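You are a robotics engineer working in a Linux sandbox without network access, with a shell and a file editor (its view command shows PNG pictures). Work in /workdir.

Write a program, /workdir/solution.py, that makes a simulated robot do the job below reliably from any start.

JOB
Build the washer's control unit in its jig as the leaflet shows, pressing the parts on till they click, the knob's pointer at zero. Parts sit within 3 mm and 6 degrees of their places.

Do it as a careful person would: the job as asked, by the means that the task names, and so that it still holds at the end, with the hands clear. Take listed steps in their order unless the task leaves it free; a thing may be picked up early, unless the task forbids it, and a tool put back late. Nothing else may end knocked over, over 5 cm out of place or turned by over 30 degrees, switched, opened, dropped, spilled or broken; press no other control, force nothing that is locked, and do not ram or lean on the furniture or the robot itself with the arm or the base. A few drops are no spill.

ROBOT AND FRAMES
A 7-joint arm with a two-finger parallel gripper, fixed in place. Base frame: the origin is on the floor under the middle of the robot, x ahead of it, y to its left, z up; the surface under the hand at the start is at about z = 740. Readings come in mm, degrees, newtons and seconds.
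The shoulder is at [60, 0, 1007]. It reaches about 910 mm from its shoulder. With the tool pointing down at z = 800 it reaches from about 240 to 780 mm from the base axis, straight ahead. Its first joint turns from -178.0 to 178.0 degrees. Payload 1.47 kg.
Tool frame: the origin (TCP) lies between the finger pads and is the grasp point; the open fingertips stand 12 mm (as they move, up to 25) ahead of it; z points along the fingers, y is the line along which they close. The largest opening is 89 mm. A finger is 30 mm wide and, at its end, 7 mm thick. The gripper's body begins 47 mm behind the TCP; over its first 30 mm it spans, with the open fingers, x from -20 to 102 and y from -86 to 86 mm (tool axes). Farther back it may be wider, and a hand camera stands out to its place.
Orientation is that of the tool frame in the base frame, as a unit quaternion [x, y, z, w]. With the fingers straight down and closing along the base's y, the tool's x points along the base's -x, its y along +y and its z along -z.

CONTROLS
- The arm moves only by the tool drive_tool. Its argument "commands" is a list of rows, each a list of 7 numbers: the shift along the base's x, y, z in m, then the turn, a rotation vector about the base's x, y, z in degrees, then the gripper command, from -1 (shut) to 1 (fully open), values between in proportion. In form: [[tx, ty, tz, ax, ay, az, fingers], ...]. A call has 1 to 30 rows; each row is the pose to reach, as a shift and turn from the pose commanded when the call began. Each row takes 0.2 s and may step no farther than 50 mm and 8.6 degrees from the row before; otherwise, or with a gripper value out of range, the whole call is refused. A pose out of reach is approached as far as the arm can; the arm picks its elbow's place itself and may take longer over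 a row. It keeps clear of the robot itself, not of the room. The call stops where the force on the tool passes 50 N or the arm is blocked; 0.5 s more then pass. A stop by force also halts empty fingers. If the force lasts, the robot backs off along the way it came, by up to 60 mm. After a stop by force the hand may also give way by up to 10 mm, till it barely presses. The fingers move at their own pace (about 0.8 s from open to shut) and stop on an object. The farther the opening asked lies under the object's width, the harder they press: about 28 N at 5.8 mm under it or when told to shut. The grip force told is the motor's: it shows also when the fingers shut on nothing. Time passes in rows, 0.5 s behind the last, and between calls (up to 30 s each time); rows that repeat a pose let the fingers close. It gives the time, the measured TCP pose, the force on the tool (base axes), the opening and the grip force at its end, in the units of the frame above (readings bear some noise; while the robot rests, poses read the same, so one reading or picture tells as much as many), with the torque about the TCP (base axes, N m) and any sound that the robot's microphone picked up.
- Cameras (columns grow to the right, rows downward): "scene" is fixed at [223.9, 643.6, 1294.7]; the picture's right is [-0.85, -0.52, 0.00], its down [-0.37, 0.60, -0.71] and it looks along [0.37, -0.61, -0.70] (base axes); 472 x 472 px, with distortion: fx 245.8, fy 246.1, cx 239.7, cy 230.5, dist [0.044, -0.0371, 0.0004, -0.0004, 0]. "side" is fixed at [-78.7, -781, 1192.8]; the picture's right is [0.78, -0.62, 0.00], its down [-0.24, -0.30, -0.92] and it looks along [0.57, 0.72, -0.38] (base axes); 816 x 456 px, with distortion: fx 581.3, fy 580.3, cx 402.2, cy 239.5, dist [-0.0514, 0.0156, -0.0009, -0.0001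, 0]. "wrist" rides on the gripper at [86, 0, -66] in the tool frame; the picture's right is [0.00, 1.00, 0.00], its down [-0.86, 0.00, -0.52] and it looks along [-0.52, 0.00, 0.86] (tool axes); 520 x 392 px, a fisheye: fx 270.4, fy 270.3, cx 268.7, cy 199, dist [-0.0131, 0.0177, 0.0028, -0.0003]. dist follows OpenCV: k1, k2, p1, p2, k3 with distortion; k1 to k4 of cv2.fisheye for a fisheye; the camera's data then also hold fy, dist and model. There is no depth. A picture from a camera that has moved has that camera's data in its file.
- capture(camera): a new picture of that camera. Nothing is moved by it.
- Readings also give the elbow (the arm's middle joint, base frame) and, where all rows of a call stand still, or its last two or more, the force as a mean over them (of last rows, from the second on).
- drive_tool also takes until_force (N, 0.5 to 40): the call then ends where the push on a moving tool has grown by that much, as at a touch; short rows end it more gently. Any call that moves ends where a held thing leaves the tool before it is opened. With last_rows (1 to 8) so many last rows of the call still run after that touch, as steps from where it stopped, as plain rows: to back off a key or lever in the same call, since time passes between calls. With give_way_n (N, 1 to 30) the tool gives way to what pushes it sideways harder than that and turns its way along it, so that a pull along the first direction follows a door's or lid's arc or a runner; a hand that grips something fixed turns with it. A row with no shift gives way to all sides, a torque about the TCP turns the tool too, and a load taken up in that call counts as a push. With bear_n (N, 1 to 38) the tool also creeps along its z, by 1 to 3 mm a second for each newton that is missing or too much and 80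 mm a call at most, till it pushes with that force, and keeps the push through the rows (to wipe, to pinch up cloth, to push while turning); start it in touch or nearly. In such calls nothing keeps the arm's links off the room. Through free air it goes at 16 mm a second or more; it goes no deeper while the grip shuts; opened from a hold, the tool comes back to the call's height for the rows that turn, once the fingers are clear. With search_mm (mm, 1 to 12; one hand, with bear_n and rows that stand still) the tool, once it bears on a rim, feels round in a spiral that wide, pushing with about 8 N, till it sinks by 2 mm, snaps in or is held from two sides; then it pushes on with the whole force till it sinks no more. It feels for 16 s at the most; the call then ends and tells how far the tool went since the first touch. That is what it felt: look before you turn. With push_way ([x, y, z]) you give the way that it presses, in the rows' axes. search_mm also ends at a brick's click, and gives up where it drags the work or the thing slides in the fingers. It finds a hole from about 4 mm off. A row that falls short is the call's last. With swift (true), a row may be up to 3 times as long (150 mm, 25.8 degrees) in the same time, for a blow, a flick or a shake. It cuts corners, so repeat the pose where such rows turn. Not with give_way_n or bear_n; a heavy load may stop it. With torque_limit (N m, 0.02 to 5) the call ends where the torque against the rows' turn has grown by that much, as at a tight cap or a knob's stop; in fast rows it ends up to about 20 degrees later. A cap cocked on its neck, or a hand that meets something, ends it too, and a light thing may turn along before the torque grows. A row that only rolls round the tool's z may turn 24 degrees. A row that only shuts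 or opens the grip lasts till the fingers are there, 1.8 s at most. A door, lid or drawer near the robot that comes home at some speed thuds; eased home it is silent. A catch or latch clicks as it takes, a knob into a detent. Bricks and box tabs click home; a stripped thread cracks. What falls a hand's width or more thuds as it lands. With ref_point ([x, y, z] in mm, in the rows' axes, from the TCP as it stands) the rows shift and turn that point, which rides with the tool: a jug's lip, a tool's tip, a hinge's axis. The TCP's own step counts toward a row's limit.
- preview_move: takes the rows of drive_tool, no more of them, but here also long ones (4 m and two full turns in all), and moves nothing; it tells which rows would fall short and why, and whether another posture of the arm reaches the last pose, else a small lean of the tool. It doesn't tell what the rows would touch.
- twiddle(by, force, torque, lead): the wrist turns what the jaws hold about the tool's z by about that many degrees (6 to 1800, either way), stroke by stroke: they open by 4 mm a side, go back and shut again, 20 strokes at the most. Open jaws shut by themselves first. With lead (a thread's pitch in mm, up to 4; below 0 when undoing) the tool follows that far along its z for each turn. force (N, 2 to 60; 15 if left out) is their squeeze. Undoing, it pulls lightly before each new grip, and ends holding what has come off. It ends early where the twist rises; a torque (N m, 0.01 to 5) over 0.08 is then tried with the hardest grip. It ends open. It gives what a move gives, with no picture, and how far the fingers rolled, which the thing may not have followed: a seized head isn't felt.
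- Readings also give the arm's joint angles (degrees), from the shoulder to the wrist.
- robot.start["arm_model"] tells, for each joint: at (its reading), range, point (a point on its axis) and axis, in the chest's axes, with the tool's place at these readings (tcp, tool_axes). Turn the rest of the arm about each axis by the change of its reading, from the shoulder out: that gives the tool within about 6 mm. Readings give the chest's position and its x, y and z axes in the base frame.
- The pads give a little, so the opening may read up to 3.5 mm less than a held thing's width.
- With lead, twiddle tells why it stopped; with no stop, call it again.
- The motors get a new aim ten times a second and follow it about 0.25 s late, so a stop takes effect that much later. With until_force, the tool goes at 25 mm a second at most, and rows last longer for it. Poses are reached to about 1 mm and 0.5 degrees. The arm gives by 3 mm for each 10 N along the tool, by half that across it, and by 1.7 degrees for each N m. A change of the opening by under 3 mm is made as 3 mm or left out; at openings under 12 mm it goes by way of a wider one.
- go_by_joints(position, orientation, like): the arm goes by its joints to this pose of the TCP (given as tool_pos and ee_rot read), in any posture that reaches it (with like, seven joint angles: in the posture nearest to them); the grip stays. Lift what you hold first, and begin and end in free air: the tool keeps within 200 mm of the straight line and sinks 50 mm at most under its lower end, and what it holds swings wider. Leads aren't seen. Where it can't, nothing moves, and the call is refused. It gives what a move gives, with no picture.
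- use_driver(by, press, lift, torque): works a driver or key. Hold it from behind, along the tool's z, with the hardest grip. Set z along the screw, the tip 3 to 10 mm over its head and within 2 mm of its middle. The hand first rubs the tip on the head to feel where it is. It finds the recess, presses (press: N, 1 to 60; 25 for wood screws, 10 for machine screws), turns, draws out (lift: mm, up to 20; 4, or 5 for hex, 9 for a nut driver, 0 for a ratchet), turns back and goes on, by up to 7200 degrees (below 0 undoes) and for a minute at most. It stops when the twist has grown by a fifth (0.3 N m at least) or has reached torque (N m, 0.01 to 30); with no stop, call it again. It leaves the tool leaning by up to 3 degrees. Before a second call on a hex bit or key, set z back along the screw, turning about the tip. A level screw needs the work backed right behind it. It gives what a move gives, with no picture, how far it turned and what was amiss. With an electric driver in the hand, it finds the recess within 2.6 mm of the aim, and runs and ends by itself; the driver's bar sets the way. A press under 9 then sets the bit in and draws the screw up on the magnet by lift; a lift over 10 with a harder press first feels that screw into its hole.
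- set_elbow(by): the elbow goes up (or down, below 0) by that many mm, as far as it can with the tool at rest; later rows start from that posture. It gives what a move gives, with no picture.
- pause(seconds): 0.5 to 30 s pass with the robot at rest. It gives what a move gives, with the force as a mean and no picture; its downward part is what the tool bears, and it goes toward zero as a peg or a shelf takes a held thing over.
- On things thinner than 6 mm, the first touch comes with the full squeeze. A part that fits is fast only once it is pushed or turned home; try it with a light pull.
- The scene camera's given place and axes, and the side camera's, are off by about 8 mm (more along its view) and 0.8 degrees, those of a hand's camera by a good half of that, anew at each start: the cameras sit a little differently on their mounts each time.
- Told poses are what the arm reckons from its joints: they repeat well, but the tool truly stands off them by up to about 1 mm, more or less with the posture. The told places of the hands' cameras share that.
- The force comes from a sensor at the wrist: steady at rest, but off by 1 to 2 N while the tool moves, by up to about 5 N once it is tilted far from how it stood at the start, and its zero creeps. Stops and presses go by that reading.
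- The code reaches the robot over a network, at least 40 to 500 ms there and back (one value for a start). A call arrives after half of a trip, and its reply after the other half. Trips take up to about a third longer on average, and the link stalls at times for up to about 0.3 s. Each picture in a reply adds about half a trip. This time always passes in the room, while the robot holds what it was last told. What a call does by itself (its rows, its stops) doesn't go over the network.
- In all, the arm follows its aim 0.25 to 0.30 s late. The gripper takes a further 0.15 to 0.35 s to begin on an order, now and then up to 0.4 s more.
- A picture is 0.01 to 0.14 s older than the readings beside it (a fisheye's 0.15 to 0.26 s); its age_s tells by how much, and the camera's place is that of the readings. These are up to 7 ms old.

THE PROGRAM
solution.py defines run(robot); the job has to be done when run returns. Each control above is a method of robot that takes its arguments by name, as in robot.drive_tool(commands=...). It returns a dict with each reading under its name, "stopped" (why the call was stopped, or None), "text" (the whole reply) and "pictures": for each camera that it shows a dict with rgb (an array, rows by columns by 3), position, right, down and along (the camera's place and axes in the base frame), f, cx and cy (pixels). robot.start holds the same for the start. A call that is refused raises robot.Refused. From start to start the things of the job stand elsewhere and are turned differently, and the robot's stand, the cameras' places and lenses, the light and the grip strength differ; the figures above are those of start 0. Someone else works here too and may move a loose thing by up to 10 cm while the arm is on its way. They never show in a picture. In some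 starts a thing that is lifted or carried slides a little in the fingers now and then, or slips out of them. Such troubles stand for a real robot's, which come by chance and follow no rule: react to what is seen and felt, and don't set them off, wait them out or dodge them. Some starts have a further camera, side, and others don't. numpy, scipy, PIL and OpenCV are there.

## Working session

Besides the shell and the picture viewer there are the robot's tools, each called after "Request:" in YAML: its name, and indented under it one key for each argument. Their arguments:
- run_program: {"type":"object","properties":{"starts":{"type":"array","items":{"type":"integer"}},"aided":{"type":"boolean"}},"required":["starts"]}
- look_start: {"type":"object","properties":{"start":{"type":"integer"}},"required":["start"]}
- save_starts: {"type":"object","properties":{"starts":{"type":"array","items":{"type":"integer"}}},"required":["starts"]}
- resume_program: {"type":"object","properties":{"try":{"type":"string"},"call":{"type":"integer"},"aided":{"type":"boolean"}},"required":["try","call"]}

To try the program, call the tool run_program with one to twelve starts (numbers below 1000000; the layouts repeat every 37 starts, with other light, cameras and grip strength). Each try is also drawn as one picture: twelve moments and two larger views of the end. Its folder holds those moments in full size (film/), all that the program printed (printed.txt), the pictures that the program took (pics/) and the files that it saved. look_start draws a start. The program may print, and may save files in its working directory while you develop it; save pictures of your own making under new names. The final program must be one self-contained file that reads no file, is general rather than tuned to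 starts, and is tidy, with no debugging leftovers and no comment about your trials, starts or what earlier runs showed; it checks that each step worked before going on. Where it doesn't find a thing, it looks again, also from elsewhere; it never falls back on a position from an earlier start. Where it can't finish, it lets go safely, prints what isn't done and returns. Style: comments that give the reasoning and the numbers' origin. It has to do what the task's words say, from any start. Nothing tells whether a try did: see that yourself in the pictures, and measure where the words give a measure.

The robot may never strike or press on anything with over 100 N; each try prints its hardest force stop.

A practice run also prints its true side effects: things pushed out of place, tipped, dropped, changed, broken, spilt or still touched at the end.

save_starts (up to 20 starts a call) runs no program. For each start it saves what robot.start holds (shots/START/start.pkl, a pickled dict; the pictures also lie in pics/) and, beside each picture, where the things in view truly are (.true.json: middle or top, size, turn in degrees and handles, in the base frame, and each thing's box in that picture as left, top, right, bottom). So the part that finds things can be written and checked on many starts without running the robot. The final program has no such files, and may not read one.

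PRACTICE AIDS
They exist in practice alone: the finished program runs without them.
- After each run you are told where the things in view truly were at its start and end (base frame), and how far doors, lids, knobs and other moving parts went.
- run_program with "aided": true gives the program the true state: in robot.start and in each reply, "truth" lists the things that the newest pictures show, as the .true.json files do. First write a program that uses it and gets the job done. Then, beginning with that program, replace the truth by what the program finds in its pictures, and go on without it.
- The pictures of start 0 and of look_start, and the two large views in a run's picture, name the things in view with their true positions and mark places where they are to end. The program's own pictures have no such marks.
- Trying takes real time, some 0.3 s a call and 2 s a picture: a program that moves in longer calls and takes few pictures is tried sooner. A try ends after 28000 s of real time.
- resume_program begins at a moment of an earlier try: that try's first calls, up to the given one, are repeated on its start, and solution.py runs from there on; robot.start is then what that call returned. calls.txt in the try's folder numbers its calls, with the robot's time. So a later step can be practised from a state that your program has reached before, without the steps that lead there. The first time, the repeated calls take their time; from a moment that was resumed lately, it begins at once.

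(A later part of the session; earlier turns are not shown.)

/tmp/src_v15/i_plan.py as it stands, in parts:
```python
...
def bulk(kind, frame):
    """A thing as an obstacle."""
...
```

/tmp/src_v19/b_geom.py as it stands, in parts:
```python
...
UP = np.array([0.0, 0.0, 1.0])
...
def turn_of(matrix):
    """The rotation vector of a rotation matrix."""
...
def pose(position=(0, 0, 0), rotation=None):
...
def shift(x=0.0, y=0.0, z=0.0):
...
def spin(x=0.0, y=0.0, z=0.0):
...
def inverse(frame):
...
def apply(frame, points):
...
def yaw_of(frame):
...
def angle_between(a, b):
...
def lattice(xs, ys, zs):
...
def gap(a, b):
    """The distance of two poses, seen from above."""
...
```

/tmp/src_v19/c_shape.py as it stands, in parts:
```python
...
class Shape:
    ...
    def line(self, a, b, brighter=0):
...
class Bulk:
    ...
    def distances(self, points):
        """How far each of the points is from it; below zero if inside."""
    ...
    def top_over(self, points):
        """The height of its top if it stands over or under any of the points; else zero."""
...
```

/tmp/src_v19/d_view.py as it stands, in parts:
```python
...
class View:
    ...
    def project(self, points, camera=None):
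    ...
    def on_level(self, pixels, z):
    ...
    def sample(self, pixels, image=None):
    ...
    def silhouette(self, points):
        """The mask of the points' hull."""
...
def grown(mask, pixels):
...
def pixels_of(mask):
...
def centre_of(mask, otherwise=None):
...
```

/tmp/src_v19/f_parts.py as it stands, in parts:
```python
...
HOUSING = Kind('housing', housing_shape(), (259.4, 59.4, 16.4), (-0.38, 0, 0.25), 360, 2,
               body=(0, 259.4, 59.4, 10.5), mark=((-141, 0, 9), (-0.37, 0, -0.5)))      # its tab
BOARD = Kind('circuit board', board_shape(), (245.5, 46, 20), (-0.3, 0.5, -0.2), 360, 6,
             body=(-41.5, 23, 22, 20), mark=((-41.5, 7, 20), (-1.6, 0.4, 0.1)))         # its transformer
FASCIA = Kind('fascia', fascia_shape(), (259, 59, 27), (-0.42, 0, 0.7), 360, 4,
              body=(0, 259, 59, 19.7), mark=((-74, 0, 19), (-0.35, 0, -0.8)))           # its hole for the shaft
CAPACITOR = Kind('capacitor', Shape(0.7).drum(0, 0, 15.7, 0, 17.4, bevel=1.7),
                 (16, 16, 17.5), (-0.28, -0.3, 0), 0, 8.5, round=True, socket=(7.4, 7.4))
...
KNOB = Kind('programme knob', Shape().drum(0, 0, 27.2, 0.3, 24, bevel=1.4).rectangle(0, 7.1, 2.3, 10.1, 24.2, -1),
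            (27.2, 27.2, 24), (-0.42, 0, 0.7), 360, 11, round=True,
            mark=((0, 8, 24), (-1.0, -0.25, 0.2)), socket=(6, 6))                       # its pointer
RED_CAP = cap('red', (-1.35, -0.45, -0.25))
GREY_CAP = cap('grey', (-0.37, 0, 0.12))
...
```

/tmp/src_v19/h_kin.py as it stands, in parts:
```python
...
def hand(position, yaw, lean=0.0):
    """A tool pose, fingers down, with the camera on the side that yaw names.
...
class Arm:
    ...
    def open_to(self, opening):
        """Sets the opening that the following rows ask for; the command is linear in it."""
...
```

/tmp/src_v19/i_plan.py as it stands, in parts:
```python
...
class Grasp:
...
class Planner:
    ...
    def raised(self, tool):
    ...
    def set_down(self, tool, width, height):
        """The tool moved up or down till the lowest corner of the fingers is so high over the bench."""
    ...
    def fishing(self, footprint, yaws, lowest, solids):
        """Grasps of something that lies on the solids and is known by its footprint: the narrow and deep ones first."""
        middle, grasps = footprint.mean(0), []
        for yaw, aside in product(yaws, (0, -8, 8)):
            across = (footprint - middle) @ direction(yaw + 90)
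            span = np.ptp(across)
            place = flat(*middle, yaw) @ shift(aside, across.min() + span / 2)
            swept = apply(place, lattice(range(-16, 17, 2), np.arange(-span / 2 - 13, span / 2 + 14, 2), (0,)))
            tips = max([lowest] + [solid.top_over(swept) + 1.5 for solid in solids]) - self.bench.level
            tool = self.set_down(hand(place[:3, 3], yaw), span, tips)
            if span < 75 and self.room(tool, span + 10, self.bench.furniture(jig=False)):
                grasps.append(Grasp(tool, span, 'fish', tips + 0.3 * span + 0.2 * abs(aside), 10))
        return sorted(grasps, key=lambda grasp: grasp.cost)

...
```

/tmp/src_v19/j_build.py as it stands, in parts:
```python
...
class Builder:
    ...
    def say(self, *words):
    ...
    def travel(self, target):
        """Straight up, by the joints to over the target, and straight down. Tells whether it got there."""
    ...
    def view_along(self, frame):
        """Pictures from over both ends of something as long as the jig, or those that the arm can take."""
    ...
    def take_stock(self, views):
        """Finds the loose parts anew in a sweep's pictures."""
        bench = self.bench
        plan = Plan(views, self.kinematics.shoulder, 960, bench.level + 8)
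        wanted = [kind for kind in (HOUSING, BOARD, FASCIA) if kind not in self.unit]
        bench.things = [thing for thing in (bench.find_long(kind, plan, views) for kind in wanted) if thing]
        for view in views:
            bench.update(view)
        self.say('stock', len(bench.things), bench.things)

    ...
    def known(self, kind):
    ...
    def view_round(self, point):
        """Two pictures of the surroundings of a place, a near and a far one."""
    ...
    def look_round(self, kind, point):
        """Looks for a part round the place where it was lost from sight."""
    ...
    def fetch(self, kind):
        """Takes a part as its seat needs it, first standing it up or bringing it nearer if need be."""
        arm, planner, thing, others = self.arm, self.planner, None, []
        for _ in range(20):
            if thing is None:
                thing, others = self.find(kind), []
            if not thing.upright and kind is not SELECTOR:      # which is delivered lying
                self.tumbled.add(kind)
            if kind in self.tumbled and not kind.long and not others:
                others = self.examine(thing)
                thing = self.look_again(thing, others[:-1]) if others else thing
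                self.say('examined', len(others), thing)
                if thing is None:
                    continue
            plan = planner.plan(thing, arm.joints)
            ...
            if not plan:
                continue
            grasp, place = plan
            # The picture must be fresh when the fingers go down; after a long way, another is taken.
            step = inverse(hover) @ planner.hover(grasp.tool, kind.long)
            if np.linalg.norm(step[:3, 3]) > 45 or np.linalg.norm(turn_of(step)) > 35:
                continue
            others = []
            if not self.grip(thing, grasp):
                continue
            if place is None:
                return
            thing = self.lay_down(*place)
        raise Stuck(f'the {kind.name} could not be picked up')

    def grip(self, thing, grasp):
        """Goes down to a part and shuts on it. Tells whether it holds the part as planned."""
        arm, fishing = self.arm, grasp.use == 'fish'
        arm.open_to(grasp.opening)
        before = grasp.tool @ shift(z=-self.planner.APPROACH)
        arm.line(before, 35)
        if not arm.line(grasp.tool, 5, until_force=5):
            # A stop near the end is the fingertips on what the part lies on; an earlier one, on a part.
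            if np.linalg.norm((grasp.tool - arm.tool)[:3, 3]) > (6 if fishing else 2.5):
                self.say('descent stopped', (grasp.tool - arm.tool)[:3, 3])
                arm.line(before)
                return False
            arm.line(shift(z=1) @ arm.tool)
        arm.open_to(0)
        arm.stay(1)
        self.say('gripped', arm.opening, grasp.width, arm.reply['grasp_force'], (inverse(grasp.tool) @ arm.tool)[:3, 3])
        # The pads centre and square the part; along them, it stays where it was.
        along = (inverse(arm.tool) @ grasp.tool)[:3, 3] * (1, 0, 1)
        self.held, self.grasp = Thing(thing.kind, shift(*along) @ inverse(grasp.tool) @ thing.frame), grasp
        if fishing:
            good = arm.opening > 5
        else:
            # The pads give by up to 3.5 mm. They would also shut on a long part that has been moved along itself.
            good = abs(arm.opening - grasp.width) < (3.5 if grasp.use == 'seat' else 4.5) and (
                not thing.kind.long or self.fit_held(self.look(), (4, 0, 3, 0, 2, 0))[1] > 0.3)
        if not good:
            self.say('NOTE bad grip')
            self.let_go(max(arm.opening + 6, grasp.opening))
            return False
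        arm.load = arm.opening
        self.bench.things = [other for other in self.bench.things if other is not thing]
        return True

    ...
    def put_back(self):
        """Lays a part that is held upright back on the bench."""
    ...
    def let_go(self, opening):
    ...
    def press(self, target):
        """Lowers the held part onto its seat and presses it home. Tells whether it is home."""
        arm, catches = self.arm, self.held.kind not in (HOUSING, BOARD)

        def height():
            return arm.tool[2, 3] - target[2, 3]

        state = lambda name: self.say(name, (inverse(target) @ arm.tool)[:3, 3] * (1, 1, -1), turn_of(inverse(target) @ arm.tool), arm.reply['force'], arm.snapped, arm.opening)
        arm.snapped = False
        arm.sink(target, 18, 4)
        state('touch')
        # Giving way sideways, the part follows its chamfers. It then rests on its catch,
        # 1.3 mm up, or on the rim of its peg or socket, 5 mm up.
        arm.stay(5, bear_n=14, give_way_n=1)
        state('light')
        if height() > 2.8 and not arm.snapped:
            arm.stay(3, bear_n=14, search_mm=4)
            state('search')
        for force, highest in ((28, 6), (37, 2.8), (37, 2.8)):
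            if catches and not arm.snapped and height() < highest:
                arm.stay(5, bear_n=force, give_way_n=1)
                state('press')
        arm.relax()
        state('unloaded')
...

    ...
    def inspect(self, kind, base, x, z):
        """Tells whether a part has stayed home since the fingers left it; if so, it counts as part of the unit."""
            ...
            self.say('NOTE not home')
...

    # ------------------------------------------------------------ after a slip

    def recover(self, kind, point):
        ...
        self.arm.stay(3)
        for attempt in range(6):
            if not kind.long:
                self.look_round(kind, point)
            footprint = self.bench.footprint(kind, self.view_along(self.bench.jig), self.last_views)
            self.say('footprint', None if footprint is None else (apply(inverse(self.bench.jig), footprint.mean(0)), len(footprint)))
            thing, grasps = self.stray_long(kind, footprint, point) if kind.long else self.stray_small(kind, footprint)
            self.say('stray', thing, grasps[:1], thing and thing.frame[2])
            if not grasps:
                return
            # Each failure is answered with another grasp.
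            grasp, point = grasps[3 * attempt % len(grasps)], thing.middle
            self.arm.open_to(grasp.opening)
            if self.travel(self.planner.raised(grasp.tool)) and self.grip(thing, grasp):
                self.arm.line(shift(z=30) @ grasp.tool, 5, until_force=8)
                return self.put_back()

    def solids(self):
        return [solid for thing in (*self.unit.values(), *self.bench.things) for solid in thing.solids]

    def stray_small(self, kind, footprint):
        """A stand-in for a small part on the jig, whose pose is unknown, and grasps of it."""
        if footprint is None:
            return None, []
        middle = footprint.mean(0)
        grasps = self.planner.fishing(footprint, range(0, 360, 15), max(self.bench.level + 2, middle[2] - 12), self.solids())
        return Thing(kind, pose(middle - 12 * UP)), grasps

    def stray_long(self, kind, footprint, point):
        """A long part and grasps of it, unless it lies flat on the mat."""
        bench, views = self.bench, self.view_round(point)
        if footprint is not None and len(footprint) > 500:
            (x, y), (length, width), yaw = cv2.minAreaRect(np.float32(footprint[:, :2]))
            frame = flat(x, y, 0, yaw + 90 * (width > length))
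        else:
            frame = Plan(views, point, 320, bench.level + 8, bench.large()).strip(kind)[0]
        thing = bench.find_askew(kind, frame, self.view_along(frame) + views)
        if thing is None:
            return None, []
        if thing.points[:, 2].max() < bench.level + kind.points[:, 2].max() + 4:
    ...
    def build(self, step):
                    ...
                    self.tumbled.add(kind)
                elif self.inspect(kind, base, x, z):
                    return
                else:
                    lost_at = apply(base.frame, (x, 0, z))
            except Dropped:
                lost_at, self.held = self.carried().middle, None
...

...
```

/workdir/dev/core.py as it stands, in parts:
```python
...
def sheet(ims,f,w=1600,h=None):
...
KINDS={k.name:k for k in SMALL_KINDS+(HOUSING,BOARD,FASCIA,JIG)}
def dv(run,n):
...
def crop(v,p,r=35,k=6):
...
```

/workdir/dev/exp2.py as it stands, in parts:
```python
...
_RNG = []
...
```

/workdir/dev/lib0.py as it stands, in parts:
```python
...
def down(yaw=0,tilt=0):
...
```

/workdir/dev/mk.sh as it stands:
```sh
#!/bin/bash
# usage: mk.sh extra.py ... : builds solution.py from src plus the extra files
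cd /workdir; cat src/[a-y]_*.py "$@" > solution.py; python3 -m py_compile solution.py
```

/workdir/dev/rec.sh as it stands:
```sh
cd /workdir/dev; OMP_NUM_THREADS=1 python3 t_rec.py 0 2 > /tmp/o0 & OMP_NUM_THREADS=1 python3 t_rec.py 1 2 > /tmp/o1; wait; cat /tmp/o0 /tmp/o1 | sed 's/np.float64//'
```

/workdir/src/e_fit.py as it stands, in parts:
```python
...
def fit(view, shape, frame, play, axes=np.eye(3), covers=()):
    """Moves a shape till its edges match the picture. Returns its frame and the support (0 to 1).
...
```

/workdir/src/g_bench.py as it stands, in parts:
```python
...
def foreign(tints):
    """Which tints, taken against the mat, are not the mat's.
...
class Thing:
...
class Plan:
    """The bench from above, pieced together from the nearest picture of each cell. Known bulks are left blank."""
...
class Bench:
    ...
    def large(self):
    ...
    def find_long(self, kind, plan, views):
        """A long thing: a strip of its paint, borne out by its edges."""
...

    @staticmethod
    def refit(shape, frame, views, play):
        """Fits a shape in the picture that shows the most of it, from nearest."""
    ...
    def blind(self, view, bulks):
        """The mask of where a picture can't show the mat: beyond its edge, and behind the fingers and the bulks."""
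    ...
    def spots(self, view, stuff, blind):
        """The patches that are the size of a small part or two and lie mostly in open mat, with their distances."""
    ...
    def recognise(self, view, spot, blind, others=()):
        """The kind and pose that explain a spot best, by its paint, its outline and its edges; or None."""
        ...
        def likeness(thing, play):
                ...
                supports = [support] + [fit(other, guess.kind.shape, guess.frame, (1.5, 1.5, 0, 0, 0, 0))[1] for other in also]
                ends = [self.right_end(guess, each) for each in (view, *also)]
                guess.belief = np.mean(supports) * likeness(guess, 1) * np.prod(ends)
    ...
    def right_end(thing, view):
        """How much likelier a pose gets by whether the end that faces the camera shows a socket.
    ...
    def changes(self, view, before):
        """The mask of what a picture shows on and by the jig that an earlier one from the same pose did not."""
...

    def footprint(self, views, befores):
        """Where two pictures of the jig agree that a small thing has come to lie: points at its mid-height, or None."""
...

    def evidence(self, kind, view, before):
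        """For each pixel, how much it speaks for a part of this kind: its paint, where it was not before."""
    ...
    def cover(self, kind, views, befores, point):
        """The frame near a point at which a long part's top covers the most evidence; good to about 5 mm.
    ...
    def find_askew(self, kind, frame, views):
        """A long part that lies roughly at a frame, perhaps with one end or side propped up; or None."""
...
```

View /tmp/a.png

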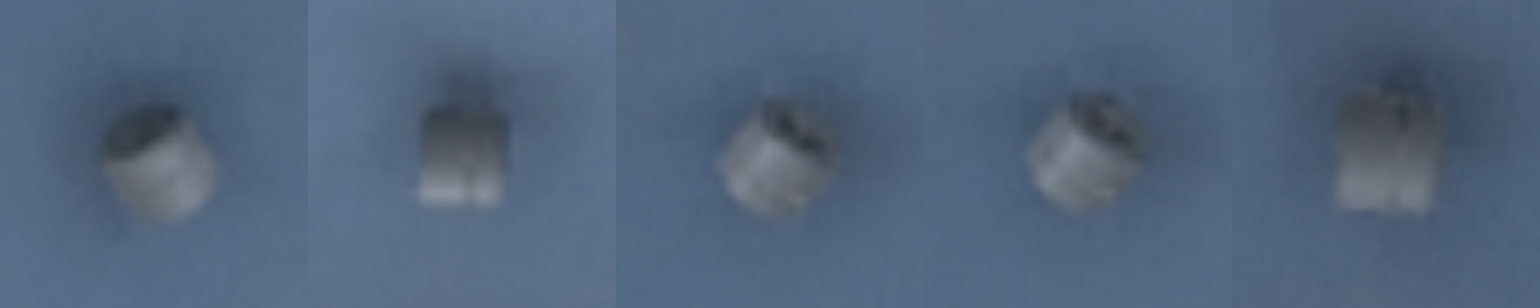

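```bash
cd /workdir && python3 - <<'E'
p='src/g_bench.py'; s=open(p).read()
old=s[s.index("                ends = [self.right_end(guess, each)"):s.index("    @staticmethod\n    def right_end")]
new='''                # The socket tells top from foot; where neither end shows well, the better one is not marked down.
                twin = Thing(guess.kind, guess.frame @ shift(z=guess.kind.size[2]) @ spin(x=180))
                ends = [np.prod([self.right_end(thing, each) for each in (view, *also)]) for thing in (guess, twin)]
                guess.belief = np.mean(supports) * likeness(guess, 1) * ends[0] / min(1, max(ends))
                # The more pictures there are, the more their edges count.
                found.append((guess.belief * np.mean(supports) ** (len(also) / 2), guess))
        return max((each for each in found if each[1].belief > 0.25), key=itemgetter(0), default=(0, None))[1]

'''
s=s.replace(old,new)
old=s[s.index("    def footprint(self"):s.index("    def evidence(self")]
new='''    def patches(self, view, before):
        """The three largest patches of change, with their holes filled and the thin lines of shifted edges left out."""
        mask = cv2.morphologyEx(np.uint8(self.changes(view, before)), cv2.MORPH_OPEN, np.ones((3, 3))) > 0
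        labels = cv2.connectedComponents(np.uint8(grown(mask, 2)))[1] * mask
        sizes = np.bincount(labels[mask], minlength=1)
        return [view.silhouette(view.on_level(pixels_of(labels == label), self.level))
                for label in np.argsort(-sizes)[:3] if sizes[label] > 25]

    def footprint(self, views, befores):
        """Where two pictures of the jig agree that a small thing has come to lie: points at its mid-height, or None."""
        found = []
        for masks in product(*map(self.patches, views, befores)) if len(views) == len(befores) == 2 else ():
            # The sight lines through the two patches' middles pass closest at the thing's.
            heights = self.level + np.arange(6.0, 80)[:, None]
            lines = [view.on_level(centre_of(mask), heights) for view, mask in zip(views, masks)]
            apart = np.linalg.norm(lines[0] - lines[1], axis=1)
            cells = np.mean(lines, 0)[apart.argmin()] + lattice(range(-36, 37, 2), range(-36, 37, 2), (0,))
            for view, mask in zip(views, masks):
                cells = cells[view.sample(view.project(cells)[None], np.float32(mask))[0] > 0.5]
            if apart.min() < 10 and len(cells) > 15:        # half of what the buzzer, the smallest part, covers
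                found.append(cells)
        return max(found, key=len, default=None)

'''
s=s.replace(old,new)
open(p,'w').write(s)
E
cat > dev/t_small.py <<'E'
"""Offline check of footprints and of examined parts."""
exec(open('/workdir/dev/core.py').read())
import re
NAME={'unit housing':HOUSING,'purple capacitor':CAPACITOR,'red button cap':RED_CAP,'grey button cap':GREY_CAP,**KINDS}
def near(V,p,kind):
    for v in V:
        T=v.d['truth']; T=T['things'] if isinstance(T,dict) else T or []
        T=[t for t in T if NAME.get(t['name']) is kind and np.linalg.norm(np.array(t['centre'])[:2]-p[:2])<40]
        if T: return min(T,key=lambda t:np.linalg.norm(np.array(t['centre'])[:2]-p[:2]))
for run in sorted(glob.glob('/workdir/runs/'+sys.argv[2])):
    L=open(run+'/log.txt').read().splitlines(); run=run.split('/')[-1]; count=0
    for l in L:
        m=re.search(r' v(-?\d+)',l); n=m and int(m.group(1))
        if '=====' in l: b=n; kind=KINDS[l.split('===== ')[1].rsplit(' ',1)[0]]; count=0
        if sys.argv[1]=='foot' and ' footprint ' in l and not kind.long and count<3:
            count+=1
            V=[dv(run,n-1),dv(run,n)]; B=sorted([dv(run,b-1),dv(run,b)],key=lambda x:np.linalg.norm(x.eye-V[0].eye)); bench=V[0].bench
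            f=bench.footprint(V,B); J=inverse(bench.jig)
            if f is not None or 'None' not in l:
                t=None if f is None else near(V,f.mean(0),kind)
                print(run,n,kind.name,'old',l.split('footprint')[1],'new',None if f is None else (apply(J,f.mean(0)),len(f)),'true',t and (apply(J,t['centre']),t['tilt']))
        if sys.argv[1]=='exam' and ' examined 3 <' in l:
            V=[dv(run,k) for k in range(n-3,n+1)]; v=V[3]; bench=v.bench
            p=np.array(re.search(r'\[(.*?)\]',l).group(1).split(),float); blind=bench.blind(v,bench.large())
            S=[s for s,d in bench.spots(v,foreign(v.tints)&~blind,blind) if np.linalg.norm(v.on_level(pixels_of(s).mean(0),bench.level+7)[:2]-p)<25]
            if len(S)!=1: continue
            th=bench.recognise(v,S[0],blind,V[:2]); t=near(V[::-1],p,kind)
            tilt=th and round(angle_between(th.frame[:3,2],UP)); ok=t and th and th.kind is kind and abs(tilt-t['tilt'])<20
            print('' if ok else 'BAD' if t else '?',run,n,kind.name,l.split('3 <')[1],'->',th and (th.kind.name,tilt,round(th.belief,2)),t and t['tilt'])
E
(OMP_NUM_THREADS=1 timeout 550 python3 dev/t_small.py foot '019_*' > /tmp/o0 2>&1 &) ; OMP_NUM_THREADS=1 timeout 550 python3 dev/t_small.py exam '019_*' > /tmp/o1 2>&1; cat /tmp/o0 | sed 's/array//g'; grep -c . /tmp/o1; grep -E "^(BAD|\?)|rror" /tmp/o1 | sed 's/np.float64//'
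```

```text
019_start15 59 display module old  ([ 0.83  2.11 16.  ] 843) new (([ 1.98,  1.83, 15.  ]), 738) true (([ 0.11,  0.69, 28.59]), 0)
019_start18 100 programme knob old  ([-72.5    2.14  52.  ] 236) new (([-73.22,   2.37,  54.  ]), 224) true (([-73.84,  -0.54,  55.59]), 0)
019_start19 90 display module old  ([ 10.86 -60.98   6.  ] 51) new (([ 10.3, -60.8,   6. ]), 40) true (([  8.47, -80.87,   7.8 ]), 0)
019_start19 94 display module old  ([ 11.61 -60.43   8.  ] 61) new (([ 14.29, -61.07,   6.  ]), 31) true (([  8.47, -80.87,   7.8 ]), 0)
019_start19 98 display module old  ([ 13.63 -60.44   8.  ] 59) new (([  9.57, -61.15,   6.  ]), 44) true (([  8.47, -80.87,   7.8 ]), 0)
019_start19 168 relay old  ([75.48 -1.96 28.  ] 319) new (([75.89,  1.59, 26.  ]), 229) true (([76.7 , -4.07, 30.8 ]), 70)
Traceback (most recent call last):
  File "/workdir/dev/t_small.py", line 18, in <module>
    f=bench.footprint(V,B); J=inverse(bench.jig)
  File "/workdir/src/g_bench.py", line 359, in footprint
    cells = cells[view.sample(view.project(cells)[None], np.float32(mask))[0] > 0.5]
                  ~~~~~~~~~~~^^^^^^^^^^^^^^^^^^^^^^^^^^^^^^^^^^^^^^^^^^^^^
  File "/workdir/src/d_view.py", line 83, in sample
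    return cv2.remap(self.tones if image is None else image, pixels[..., 0], pixels[..., 1],
           ~~~~~~~~~^^^^^^^^^^^^^^^^^^^^^^^^^^^^^^^^^^^^^^^^^^^^^^^^^^^^^^^^^^^^^^^^^^^^^^^^
cv2.error: OpenCV(4.12.0) /io/opencv/modules/imgproc/src/imgwarp.cpp:1703: error: (-215:Assertion failed) !_map1.empty() in function 'remap'

52
? 019_start15 161 grey cap grey cap [365.8 -19. ] 160 LYING b=0.61> -> ('grey cap', 90, (0.61)) None
? 019_start15 166 grey cap grey cap [599.  -19.1] 0 b=0.39> -> ('grey cap', 90, (0.42)) None
? 019_start15 173 grey cap grey cap [563.7 -89.8] 0 b=0.43> -> ('grey cap', 90, (0.44)) None
? 019_start15 180 grey cap grey cap [557.7 -88.6] 0 b=0.42> -> ('grey cap', 90, (0.42)) None
? 019_start15 187 grey cap grey cap [563.6 -83.6] -110 LYING b=0.55> -> ('grey cap', 90, (0.55)) None
? 019_start15 194 grey cap grey cap [562.2 -89.6] 0 b=0.46> -> ('grey cap', 90, (0.42)) None
? 019_start15 199 grey cap grey cap [ 556.7 -123.9] 0 b=0.45> -> ('grey cap', 90, (0.43)) None
? 019_start15 206 grey cap grey cap [560.8 -89.7] 0 b=0.41> -> ('grey cap', 90, (0.44)) None
? 019_start15 212 grey cap grey cap [563.6 -83.1] -106 LYING b=0.48> -> ('grey cap', 90, (0.48)) None
? 019_start15 217 grey cap grey cap [ 555.  -124.6] 0 b=0.41> -> ('grey cap', 90, (0.4)) None
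```

```bash
cd /workdir && python3 - <<'E'
p='src/g_bench.py'; s=open(p).read()
s=s.replace('''            for view, mask in zip(views, masks):
                cells = cells[view.sample(view.project(cells)[None], np.float32(mask))[0] > 0.5]
''','''            shares = [view.sample(view.project(cells)[None], np.float32(mask))[0] for view, mask in zip(views, masks)]
            cells = cells[np.minimum(*shares) > 0.5]
''')
open(p,'w').write(s)
E
cat > /tmp/show.py <<'E'
exec(open('/workdir/dev/core.py').read())
ims=[]
for n,p in ((173,(563.7,-89.8)),(199,(556.7,-123.9)),(217,(555,-124.6))):
    for k in (3,2,1): ims.append(crop(dv('019_start15',n-k),(*p,747),20,4))
sheet(ims,'/tmp/a.png')
E
timeout 100 python3 /tmp/show.py; timeout 450 python3 dev/t_small.py foot '019_start2*' | sed 's/array//g'
```

```text
019_start21 59 buzzer old  ([114.78 -13.63  20.  ] 108) new (([114.73, -15.03,  23.  ]), 77) true (([115.1 , -17.69,  24.8 ]), 90)
019_start21 63 buzzer old  ([114.34 -12.19   6.  ] 146) new (([114.27, -14.25,  20.  ]), 86) true (([112.97, -15.57,  24.8 ]), 90)
019_start21 67 buzzer old  None new (([113.03, -12.81,  17.  ]), 109) true (([113.67, -13.45,  25.8 ]), 90)
```

View /tmp/a.png

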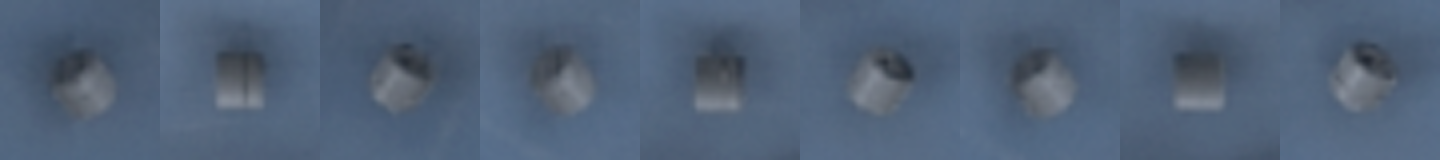

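```bash
cd /workdir && grep -E "v(18[0-9]|19[0-5]|21[0-9]) " runs/019_start15/log.txt | grep -E "examined|seen|gripped|laid|DROP|NOTE" | cut -c1-190 | head -30; grep -h -A3 "<flip" runs/01[6-9]_*/log.txt | grep -c flip
```

```text
1509.6 c911 v180 examined 3 <grey cap [557.7 -88.6] 0 b=0.42>
1515.8 c914 v181 seen grey cap <grey cap [558.4 -88.1] 0 b=0.41> (<seat yaw -180 lean 0/0> None)
1522.1 c917 v181 gripped 12.00 14.10 27.80 [ 0.21 -0.03 -0.5 ]
1595.1 c947 v183 laid [-0.59 -0.39 -2.2 ] (0.10 -0.80 0.20) 12.00
1612.7 c960 v187 examined 3 <grey cap [563.6 -83.6] -110 LYING b=0.55>
1619.5 c963 v188 seen grey cap <grey cap [561.7 -89.1] 0 b=0.45> (<seat yaw -195 lean 0/0> None)
1625.6 c966 v188 gripped 12.00 14.10 27.60 [-0.2  -0.25 -0.  ]
1694.7 c994 v190 laid [ 0.44 -0.09 -2.3 ] (0.40 -1.40 0.00) 11.50
1712.5 c1007 v194 examined 3 <grey cap [562.2 -89.6] 0 b=0.46>
1718.9 c1010 v195 seen grey cap <grey cap [563.2 -83.4] -98 LYING b=0.52> (<shift yaw -188 lean 0/0> ([[ 556.3 -117.5  747.4]] [[ 556.3 -117.5  747.4]]))
1725.3 c1013 v195 gripped 12.00 12 27.50 [-0.01 -0.16 -0.37]
1732.1 c1017 v195 laid [-0.44  0.48 -0.8 ] (0.00 -1.20 0.20) 12.00
1903.1 c1106 v212 examined 3 <grey cap [563.6 -83.1] -106 LYING b=0.48>
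1909.9 c1109 v213 seen grey cap <grey cap [563.2 -83.4] -100 LYING b=0.50> (<shift yaw -190 lean 0/0> ([[ 556.3 -117.5  747.4]] [[ 556.3 -117.5  747.4]]))
1916.4 c1112 v213 gripped 12.00 12 27.80 [ 0.13 -0.23  0.13]
1923.1 c1116 v213 laid [ 0.03  0.01 -0.6 ] (0.10 -1.00 0.10) 12.00
1941.2 c1129 v217 examined 3 <grey cap [ 555.  -124.6] 0 b=0.41>
1947.4 c1132 v218 seen grey cap <grey cap [ 554.3 -124. ] 0 b=0.44> (<seat yaw -180 lean 0/0> None)
1953.9 c1135 v218 gripped 12.00 14.10 28.00 [-0.05  0.18 -0.3 ]
1968.1 c1143 v219 laid [-0.41  0.35 -0.1 ] (0.60 -1.20 -0.60) 12.00
73
```

```bash
cd /workdir && for r in runs/018_* runs/019_start18; do awk '/===== programme/{f=1} /===== red cap/{f=0} f&&/inspected|unloaded|held /' $r/log.txt | tail -3 | cut -c1-170; done; echo; grep -h inspected runs/018_*/log.txt | awk '{print $NF}' | tr -d ')' | sort -n | awk '{a[NR]=$1} END{print NR,a[1],a[5],a[int(NR/4)],a[int(NR/2)],a[NR]}'
```

```text
 527.2 c333 v65 held [0.32 0.71 0.  ] [-0.    0.    1.53] 0.67
 535.7 c338 v65 unloaded [ 0.21 -0.37 -0.5 ] [-0.12  0.34 -0.32] (-0.90 -0.30 1.80) True 26.70
 542.0 c342 v66 inspected [0.15 0.24] -0.86 0.62 True
 726.5 c426 v72 held [-0.34 -0.05  0.  ] [ 0.   -0.    0.04] 0.70
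 733.1 c430 v72 unloaded [-2.17  0.72 -0.6 ] [-0.11 -0.04 -0.1 ] (-0.40 -0.20 0.70) True 26.70
 739.6 c434 v73 inspected [ 0.49 -0.34] -1.05 0.75 True
 540.7 c333 v61 held [-1.11 -0.69  0.  ] [ 0.   -0.    0.89] 0.74
 548.7 c338 v61 unloaded [-1.16  0.72 -0.6 ] [0.03 0.51 0.09] (-0.30 -1.80 1.90) True 26.60
 555.0 c342 v62 inspected [0.13 0.23] 1.29 0.67 True
 580.6 c372 v67 held [ 0.22 -0.44  0.  ] [ 0.   -0.    0.67] 0.69
 588.0 c377 v67 unloaded [ 0.34 -0.16  0.  ] [ 0.15  0.81 -0.32] (-0.10 -0.30 2.80) True 26.80
 593.9 c381 v68 inspected [-0.18  0.27] 1.64 0.67 True
 546.8 c340 v61 held [1.18 0.22 0.  ] [-0.   -0.    0.53] 0.68
 555.2 c345 v61 unloaded [-0.17 -0.23 -0.1 ] [ 0.11  0.46 -0.3 ] (-0.80 -0.30 0.70) True 26.60
 561.8 c349 v62 inspected [-0.06  0.28] -0.77 0.61 True
 631.4 c410 v72 held [-1.33  0.42  0.  ] [ 0.   -0.    0.84] 0.63
 639.5 c415 v72 unloaded [ 0.03 -0.09 -0.2 ] [0.09 0.66 0.11] (-0.10 -1.30 2.00) True 26.70
 645.7 c419 v73 inspected [0.17 0.18] -0.43 0.63 True
 557.7 c351 v61 held [-0.28 -0.85  0.  ] [0.  0.  0.5] 0.66
 565.3 c356 v61 unloaded [-0.82  0.25 -0.5 ] [0.11 0.04 0.18] (-0.70 -1.40 2.80) True 26.70
 571.0 c360 v62 inspected [-0.34  0.22] 0.10 0.66 True
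1111.3 c560 v106 held [0.35 0.26 0.  ] [ 0.   -0.    0.29] 0.66
1121.5 c565 v106 unloaded [-0.49 -0.07 -0.6 ] [0.23 0.34 0.3 ] (-0.50 0.30 1.20) True 26.80
1137.7 c574 v108 inspected ([0.38 0.23] -1.55 0.52) ([-0.12  0.21] 0.45 0.65)

105 True True True True True
```

```bash
cd /workdir && python3 - <<'E'
p='src/j_build.py'; s=open(p).read()
def rep(a,b):
    global s
    assert s.count(a)==1,(s.count(a),a)
    s=s.replace(a,b)
rep('''        plan = Plan(views, self.kinematics.shoulder, 960, bench.level + 8)
        wanted = [kind for kind in (HOUSING, BOARD, FASCIA) if kind not in self.unit]
        bench.things = [thing for thing in (bench.find_long(kind, plan, views) for kind in wanted) if thing]
''','''        bench.things = []
        # Each long part is blanked once found, so that one grey strip is not taken for another.
        for kind in (FASCIA, BOARD, HOUSING):
            if kind not in self.unit:
                thing = bench.find_long(kind, Plan(views, self.kinematics.shoulder, 960, bench.level + 8, bench.large()), views)
                bench.things += [thing] if thing else []
''')
rep('''        if not arm.line(grasp.tool, 5, until_force=5):
            # A stop near the end is the fingertips on what the part lies on; an earlier one, on a part.
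            if np.linalg.norm((grasp.tool - arm.tool)[:3, 3]) > (6 if fishing else 2.5):
                self.say('descent stopped', (grasp.tool - arm.tool)[:3, 3])
                arm.line(before)
                return False
            arm.line(shift(z=1) @ arm.tool)
''','''        touched = not arm.line(grasp.tool, 5, until_force=5)
        # A touch near the end is the fingertips on what the part lies on; an earlier one, on a part.
        if np.linalg.norm((grasp.tool - arm.tool)[:3, 3]) > (2.5 if touched and not fishing else 6):
            self.say('descent stopped', (grasp.tool - arm.tool)[:3, 3])
            arm.line(before)
            return False
        if touched:
            self.say('touched', (grasp.tool - arm.tool)[:3, 3], arm.reply['force'])
            arm.line(shift(z=0.7) @ arm.tool)
''')
rep('''    def grip(self, thing, grasp):
        """Goes down to a part and shuts on it. Tells whether it holds the part as planned."""''','''    def grip(self, thing, grasp, tolerance=4.5):
        """Goes down to a part and shuts on it. Tells whether it holds the part, as wide as planned within the tolerance."""''')
rep('''            # The pads give by up to 3.5 mm. They would also shut on a long part that has been moved along itself.
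            good = abs(arm.opening - grasp.width) < (3.5 if grasp.use == 'seat' else 4.5) and (
''','''            # The fingers would also shut on a long part that has been moved along itself.
            good = abs(arm.opening - grasp.width) < tolerance and (
''')
rep('''            if not self.grip(thing, grasp):
                continue
            if place is None:''','''            # The pads give by up to 3.5 mm, but mostly by under 1; a fallen part's height and width differ by 1.5 or more.
            wary = kind in self.tumbled and not kind.long and attempt < 8
            if not self.grip(thing, grasp, 4.5 if place else 1.3 if wary else 3.5):
                continue
            if place is None:''')
rep("        for _ in range(20):\n            if thing is None:","        for attempt in range(20):\n            if thing is None:")
rep('''        for force, highest in ((28, 6), (37, 2.8), (37, 2.8)):
            if catches and not arm.snapped and height() < highest:''','''        for force, highest in ((28, 6), (37, 2.8), (37, 2.8)):
            # Over 5 mm aside, it has slid off its peg rather than onto it.
            if catches and not arm.snapped and height() < highest and gap(arm.tool, target) < 5:''')
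old=s[s.index("        for attempt in range(6):\n            if not kind.long:"):s.index("        if thing is None:\n            return None, []\n        if thing.points")]
new='''        for attempt in range(6):
            thing, grasps = self.stray_long(kind, point) if kind.long else self.stray_small(kind, point)
            self.say('stray', thing, grasps[:1], thing and thing.frame[2])
            if not grasps:
                return
            # Each failure is answered with another grasp.
            grasp, point = grasps[3 * attempt % len(grasps)], thing.middle
            self.arm.open_to(grasp.opening)
            if self.travel(self.planner.raised(grasp.tool)) and self.grip(thing, grasp):
                self.arm.line(shift(z=30) @ grasp.tool, 5, until_force=8)
                return self.put_back()

    def solids(self):
        return [solid for thing in (*self.unit.values(), *self.bench.things) for solid in thing.solids]

    def stray_small(self, kind, point):
        """A stand-in for a small part on the jig, whose pose is unknown, and grasps of it; none if it is not there."""
        self.look_round(kind, point)
        footprint = self.bench.footprint(self.view_along(self.bench.jig), self.last_views)
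        self.say('footprint', None if footprint is None else (apply(inverse(self.bench.jig), footprint.mean(0)), len(footprint)))
        if footprint is None:
            return None, []
        middle = footprint.mean(0)
        # A part on the mat right beside the jig casts its shadow on it.
        if any(thing.bulk.distances(middle[None])[0] < 15 for thing in self.known(kind)):
            return None, []
        grasps = self.planner.fishing(footprint, range(0, 360, 15), max(self.bench.level + 2, middle[2] - 12), self.solids())
        return Thing(kind, pose(middle - 12 * UP)), grasps

    def stray_long(self, kind, point):
        """A long part and grasps of it; none if it lies flat on the mat."""
        bench = self.bench
        views = self.view_along(bench.jig)
        befores = self.last_views if len(views) == len(self.last_views) else []
        views += self.view_round(point)
        frame = bench.cover(kind, views, befores, point)
        thing = bench.find_askew(kind, frame, self.view_along(frame) + views)
'''
s=s.replace(old,new)
rep('''    # ------------------------------------------------------------ after a slip
''','''    def zero_knob(self, seat):
        """Checks the fitted knob's pointer, and turns it to zero if it is off by more than twice the fit's 1.7 degrees."""
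        for _ in range(4):
            frame, support = max((fit(view, KNOB.shape, seat, (2, 2, 0, 0, 0, 20), seat[:3, :3]) for view in self.last_views),
                                 key=itemgetter(1))
            off = yaw_of(inverse(seat) @ frame)
            self.say('pointer', off, support)
            if abs(off) < 3.5 or support < self.SURE:
                return
            height = seat[2, 3] - self.bench.level + KNOB.tips
            tool = self.planner.set_down(hand(seat[:3, 3], yaw_of(seat)), KNOB.size[0], height)
            grasp = Grasp(tool, KNOB.size[0], 'seat')
            self.arm.open_to(grasp.opening)
            if self.travel(self.planner.raised(tool)) and self.grip(Thing(KNOB, seat), grasp):
                self.arm.line(tool @ spin(z=off), torque_limit=0.3)     # the tool's z points down
                self.say('NOTE turned', turn_of(inverse(tool) @ self.arm.tool), self.arm.reply['torque'], self.arm.reply['stopped'])
                self.let_go(grasp.opening)
            self.last_views = self.view_along(self.bench.jig)
        print("The knob's pointer is not at zero.")

    # ------------------------------------------------------------ after a slip
''')
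rep('''                elif self.inspect(kind, base, x, z):
                    return
''','''                elif self.inspect(kind, base, x, z):
                    if kind is KNOB:
                        self.zero_knob(base.frame @ shift(x, 0, z))
                    return
''')
open(p,'w').write(s)
p='src/i_plan.py'; s=open(p).read()
rep("solid.top_over(swept) + 1.5 for","solid.top_over(swept) + 1 for")
open(p,'w').write(s)
p='dev/exp2.py'; s=open(p).read()
s+='''
_press = Builder.press
def _pr(self, target):
    if self.held.kind is KNOB and not getattr(self, 'skewed', 0):
        self.skewed = 1; target = target @ spin(z=float(_RNG[0].choice((-14, -8, 8, 14))))
        self.arm.line(shift(z=26) @ target); self.say('NOTE skewed')
    return _press(self, target)
Builder.press = _pr
'''
open(p,'w').write(s)
E
cat dev/t_stock.py; OMP_NUM_THREADS=1 timeout 300 python3 dev/t_stock.py 2>&1 | tail
```

```text
"""Replays the survey of runs offline."""
from core import *
NAME={HOUSING:'unit housing',CAPACITOR:'purple capacitor',RED_CAP:'red button cap',GREY_CAP:'grey button cap'}
for run in sorted(sum((glob.glob(f'/workdir/runs/{a}') for a in sys.argv[1:]),[])):
    run=run.split('/')[-1]; s=int(run.split('start')[1]); t0=time.time()
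    last=dv(run,16); vs=[dv(run,n) for n in range(11)]; b=Bench(last.d['level']); b.learn_mat(vs); b.jig=last.bench.jig
    for v in vs: b.balance(v); v.remount(last.d['mount'])
    plan=Plan(vs,(60,0),960,b.level); b.edge=plan.outline(); b.leaflet=b.find_leaflet(plan,vs)
    plan=Plan(vs,(60,0),960,b.level+8); b.things=[t for t in (b.find_long(k,plan,vs) for k in (HOUSING,BOARD,FASCIA)) if t]
    t1=time.time()
    for v in vs: b.update(v)
    T=truth(s%37); bad=[]
    for th in b.things:
        t=min(T,key=lambda t:np.hypot(*(th.middle[:2]-t['centre'][:2]))); near=np.hypot(*(th.middle[:2]-t['centre'][:2]))<25
        ok=(NAME.get(th.kind,th.kind.name)==t['name']) if near else th.kind in (GREY_CAP,GREEN_CAP,RED_CAP)
        if not ok or th.upright==(th.kind is SELECTOR): bad.append((th.kind.name,round(th.frame[2,2]),round(th.belief,2),t['name'] if near else th.middle.round(),int(th.distance)))
    print(run,len(b.things),b.leaflet is not None,np.sort([t.belief for t in b.things])[:3],str(bad).replace('np.float64',''),f'{t1-t0:.1f}s {time.time()-t1:.1f}s')
```

```bash
cd /workdir && python3 - <<'E'
p='dev/t_stock.py'; s=open(p).read()
s=s.replace("    plan=Plan(vs,(60,0),960,b.level+8); b.things=[t for t in (b.find_long(k,plan,vs) for k in (HOUSING,BOARD,FASCIA)) if t]\n","""    for k in (FASCIA,BOARD,HOUSING):
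        t=b.find_long(k,Plan(vs,(60,0),960,b.level+8,b.large()),vs); b.things+=[t] if t else []
""")
open(p,'w').write(s)
E
cd dev; (OMP_NUM_THREADS=1 timeout 500 python3 t_stock.py '018_*' > /tmp/o0 2>&1 &); OMP_NUM_THREADS=1 timeout 500 python3 t_stock.py '019_*' > /tmp/o1 2>&1; sleep 5; cat /tmp/o0 /tmp/o1 | cut -c1-200; cd ..; dev/mk.sh dev/debug.py dev/exp2.py
```

```text
018_start0 18 True [0.53 0.59 0.59] [] 8.4s 6.3s
018_start10 18 True [0.42 0.5  0.55] [] 8.7s 6.8s
018_start11 18 True [0.56 0.6  0.61] [] 8.1s 6.7s
018_start12 18 True [0.49 0.53 0.54] [] 8.2s 9.1s
018_start13 18 True [0.53 0.57 0.61] [('programme knob', -1, (0.67), 'programme knob', 356)] 8.4s 7.9s
018_start3 18 True [0.5  0.53 0.54] [] 8.4s 7.9s
018_start6 18 True [0.55 0.56 0.57] [] 8.7s 6.8s
018_start7 18 True [0.5  0.51 0.54] [] 8.9s 7.6s
019_start14 18 True [0.52 0.56 0.59] [] 8.4s 6.6s
019_start15 18 True [0.54 0.58 0.59] [] 8.9s 6.7s
019_start16 18 True [0.35 0.52 0.53] [] 8.3s 7.6s
019_start17 18 True [0.39 0.46 0.46] [('buzzer', 0, (0.46), 'buzzer', 425)] 8.2s 7.3s
019_start18 18 True [0.54 0.56 0.58] [] 8.3s 6.9s
019_start19 18 True [0.54 0.55 0.62] [] 8.7s 7.1s
019_start20 18 True [0.46 0.5  0.51] [] 8.7s 8.3s
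019_start21 18 True [0.48 0.48 0.49] [('buzzer', 0, (0.58), 'buzzer', 420)] 8.9s 7.9s
```

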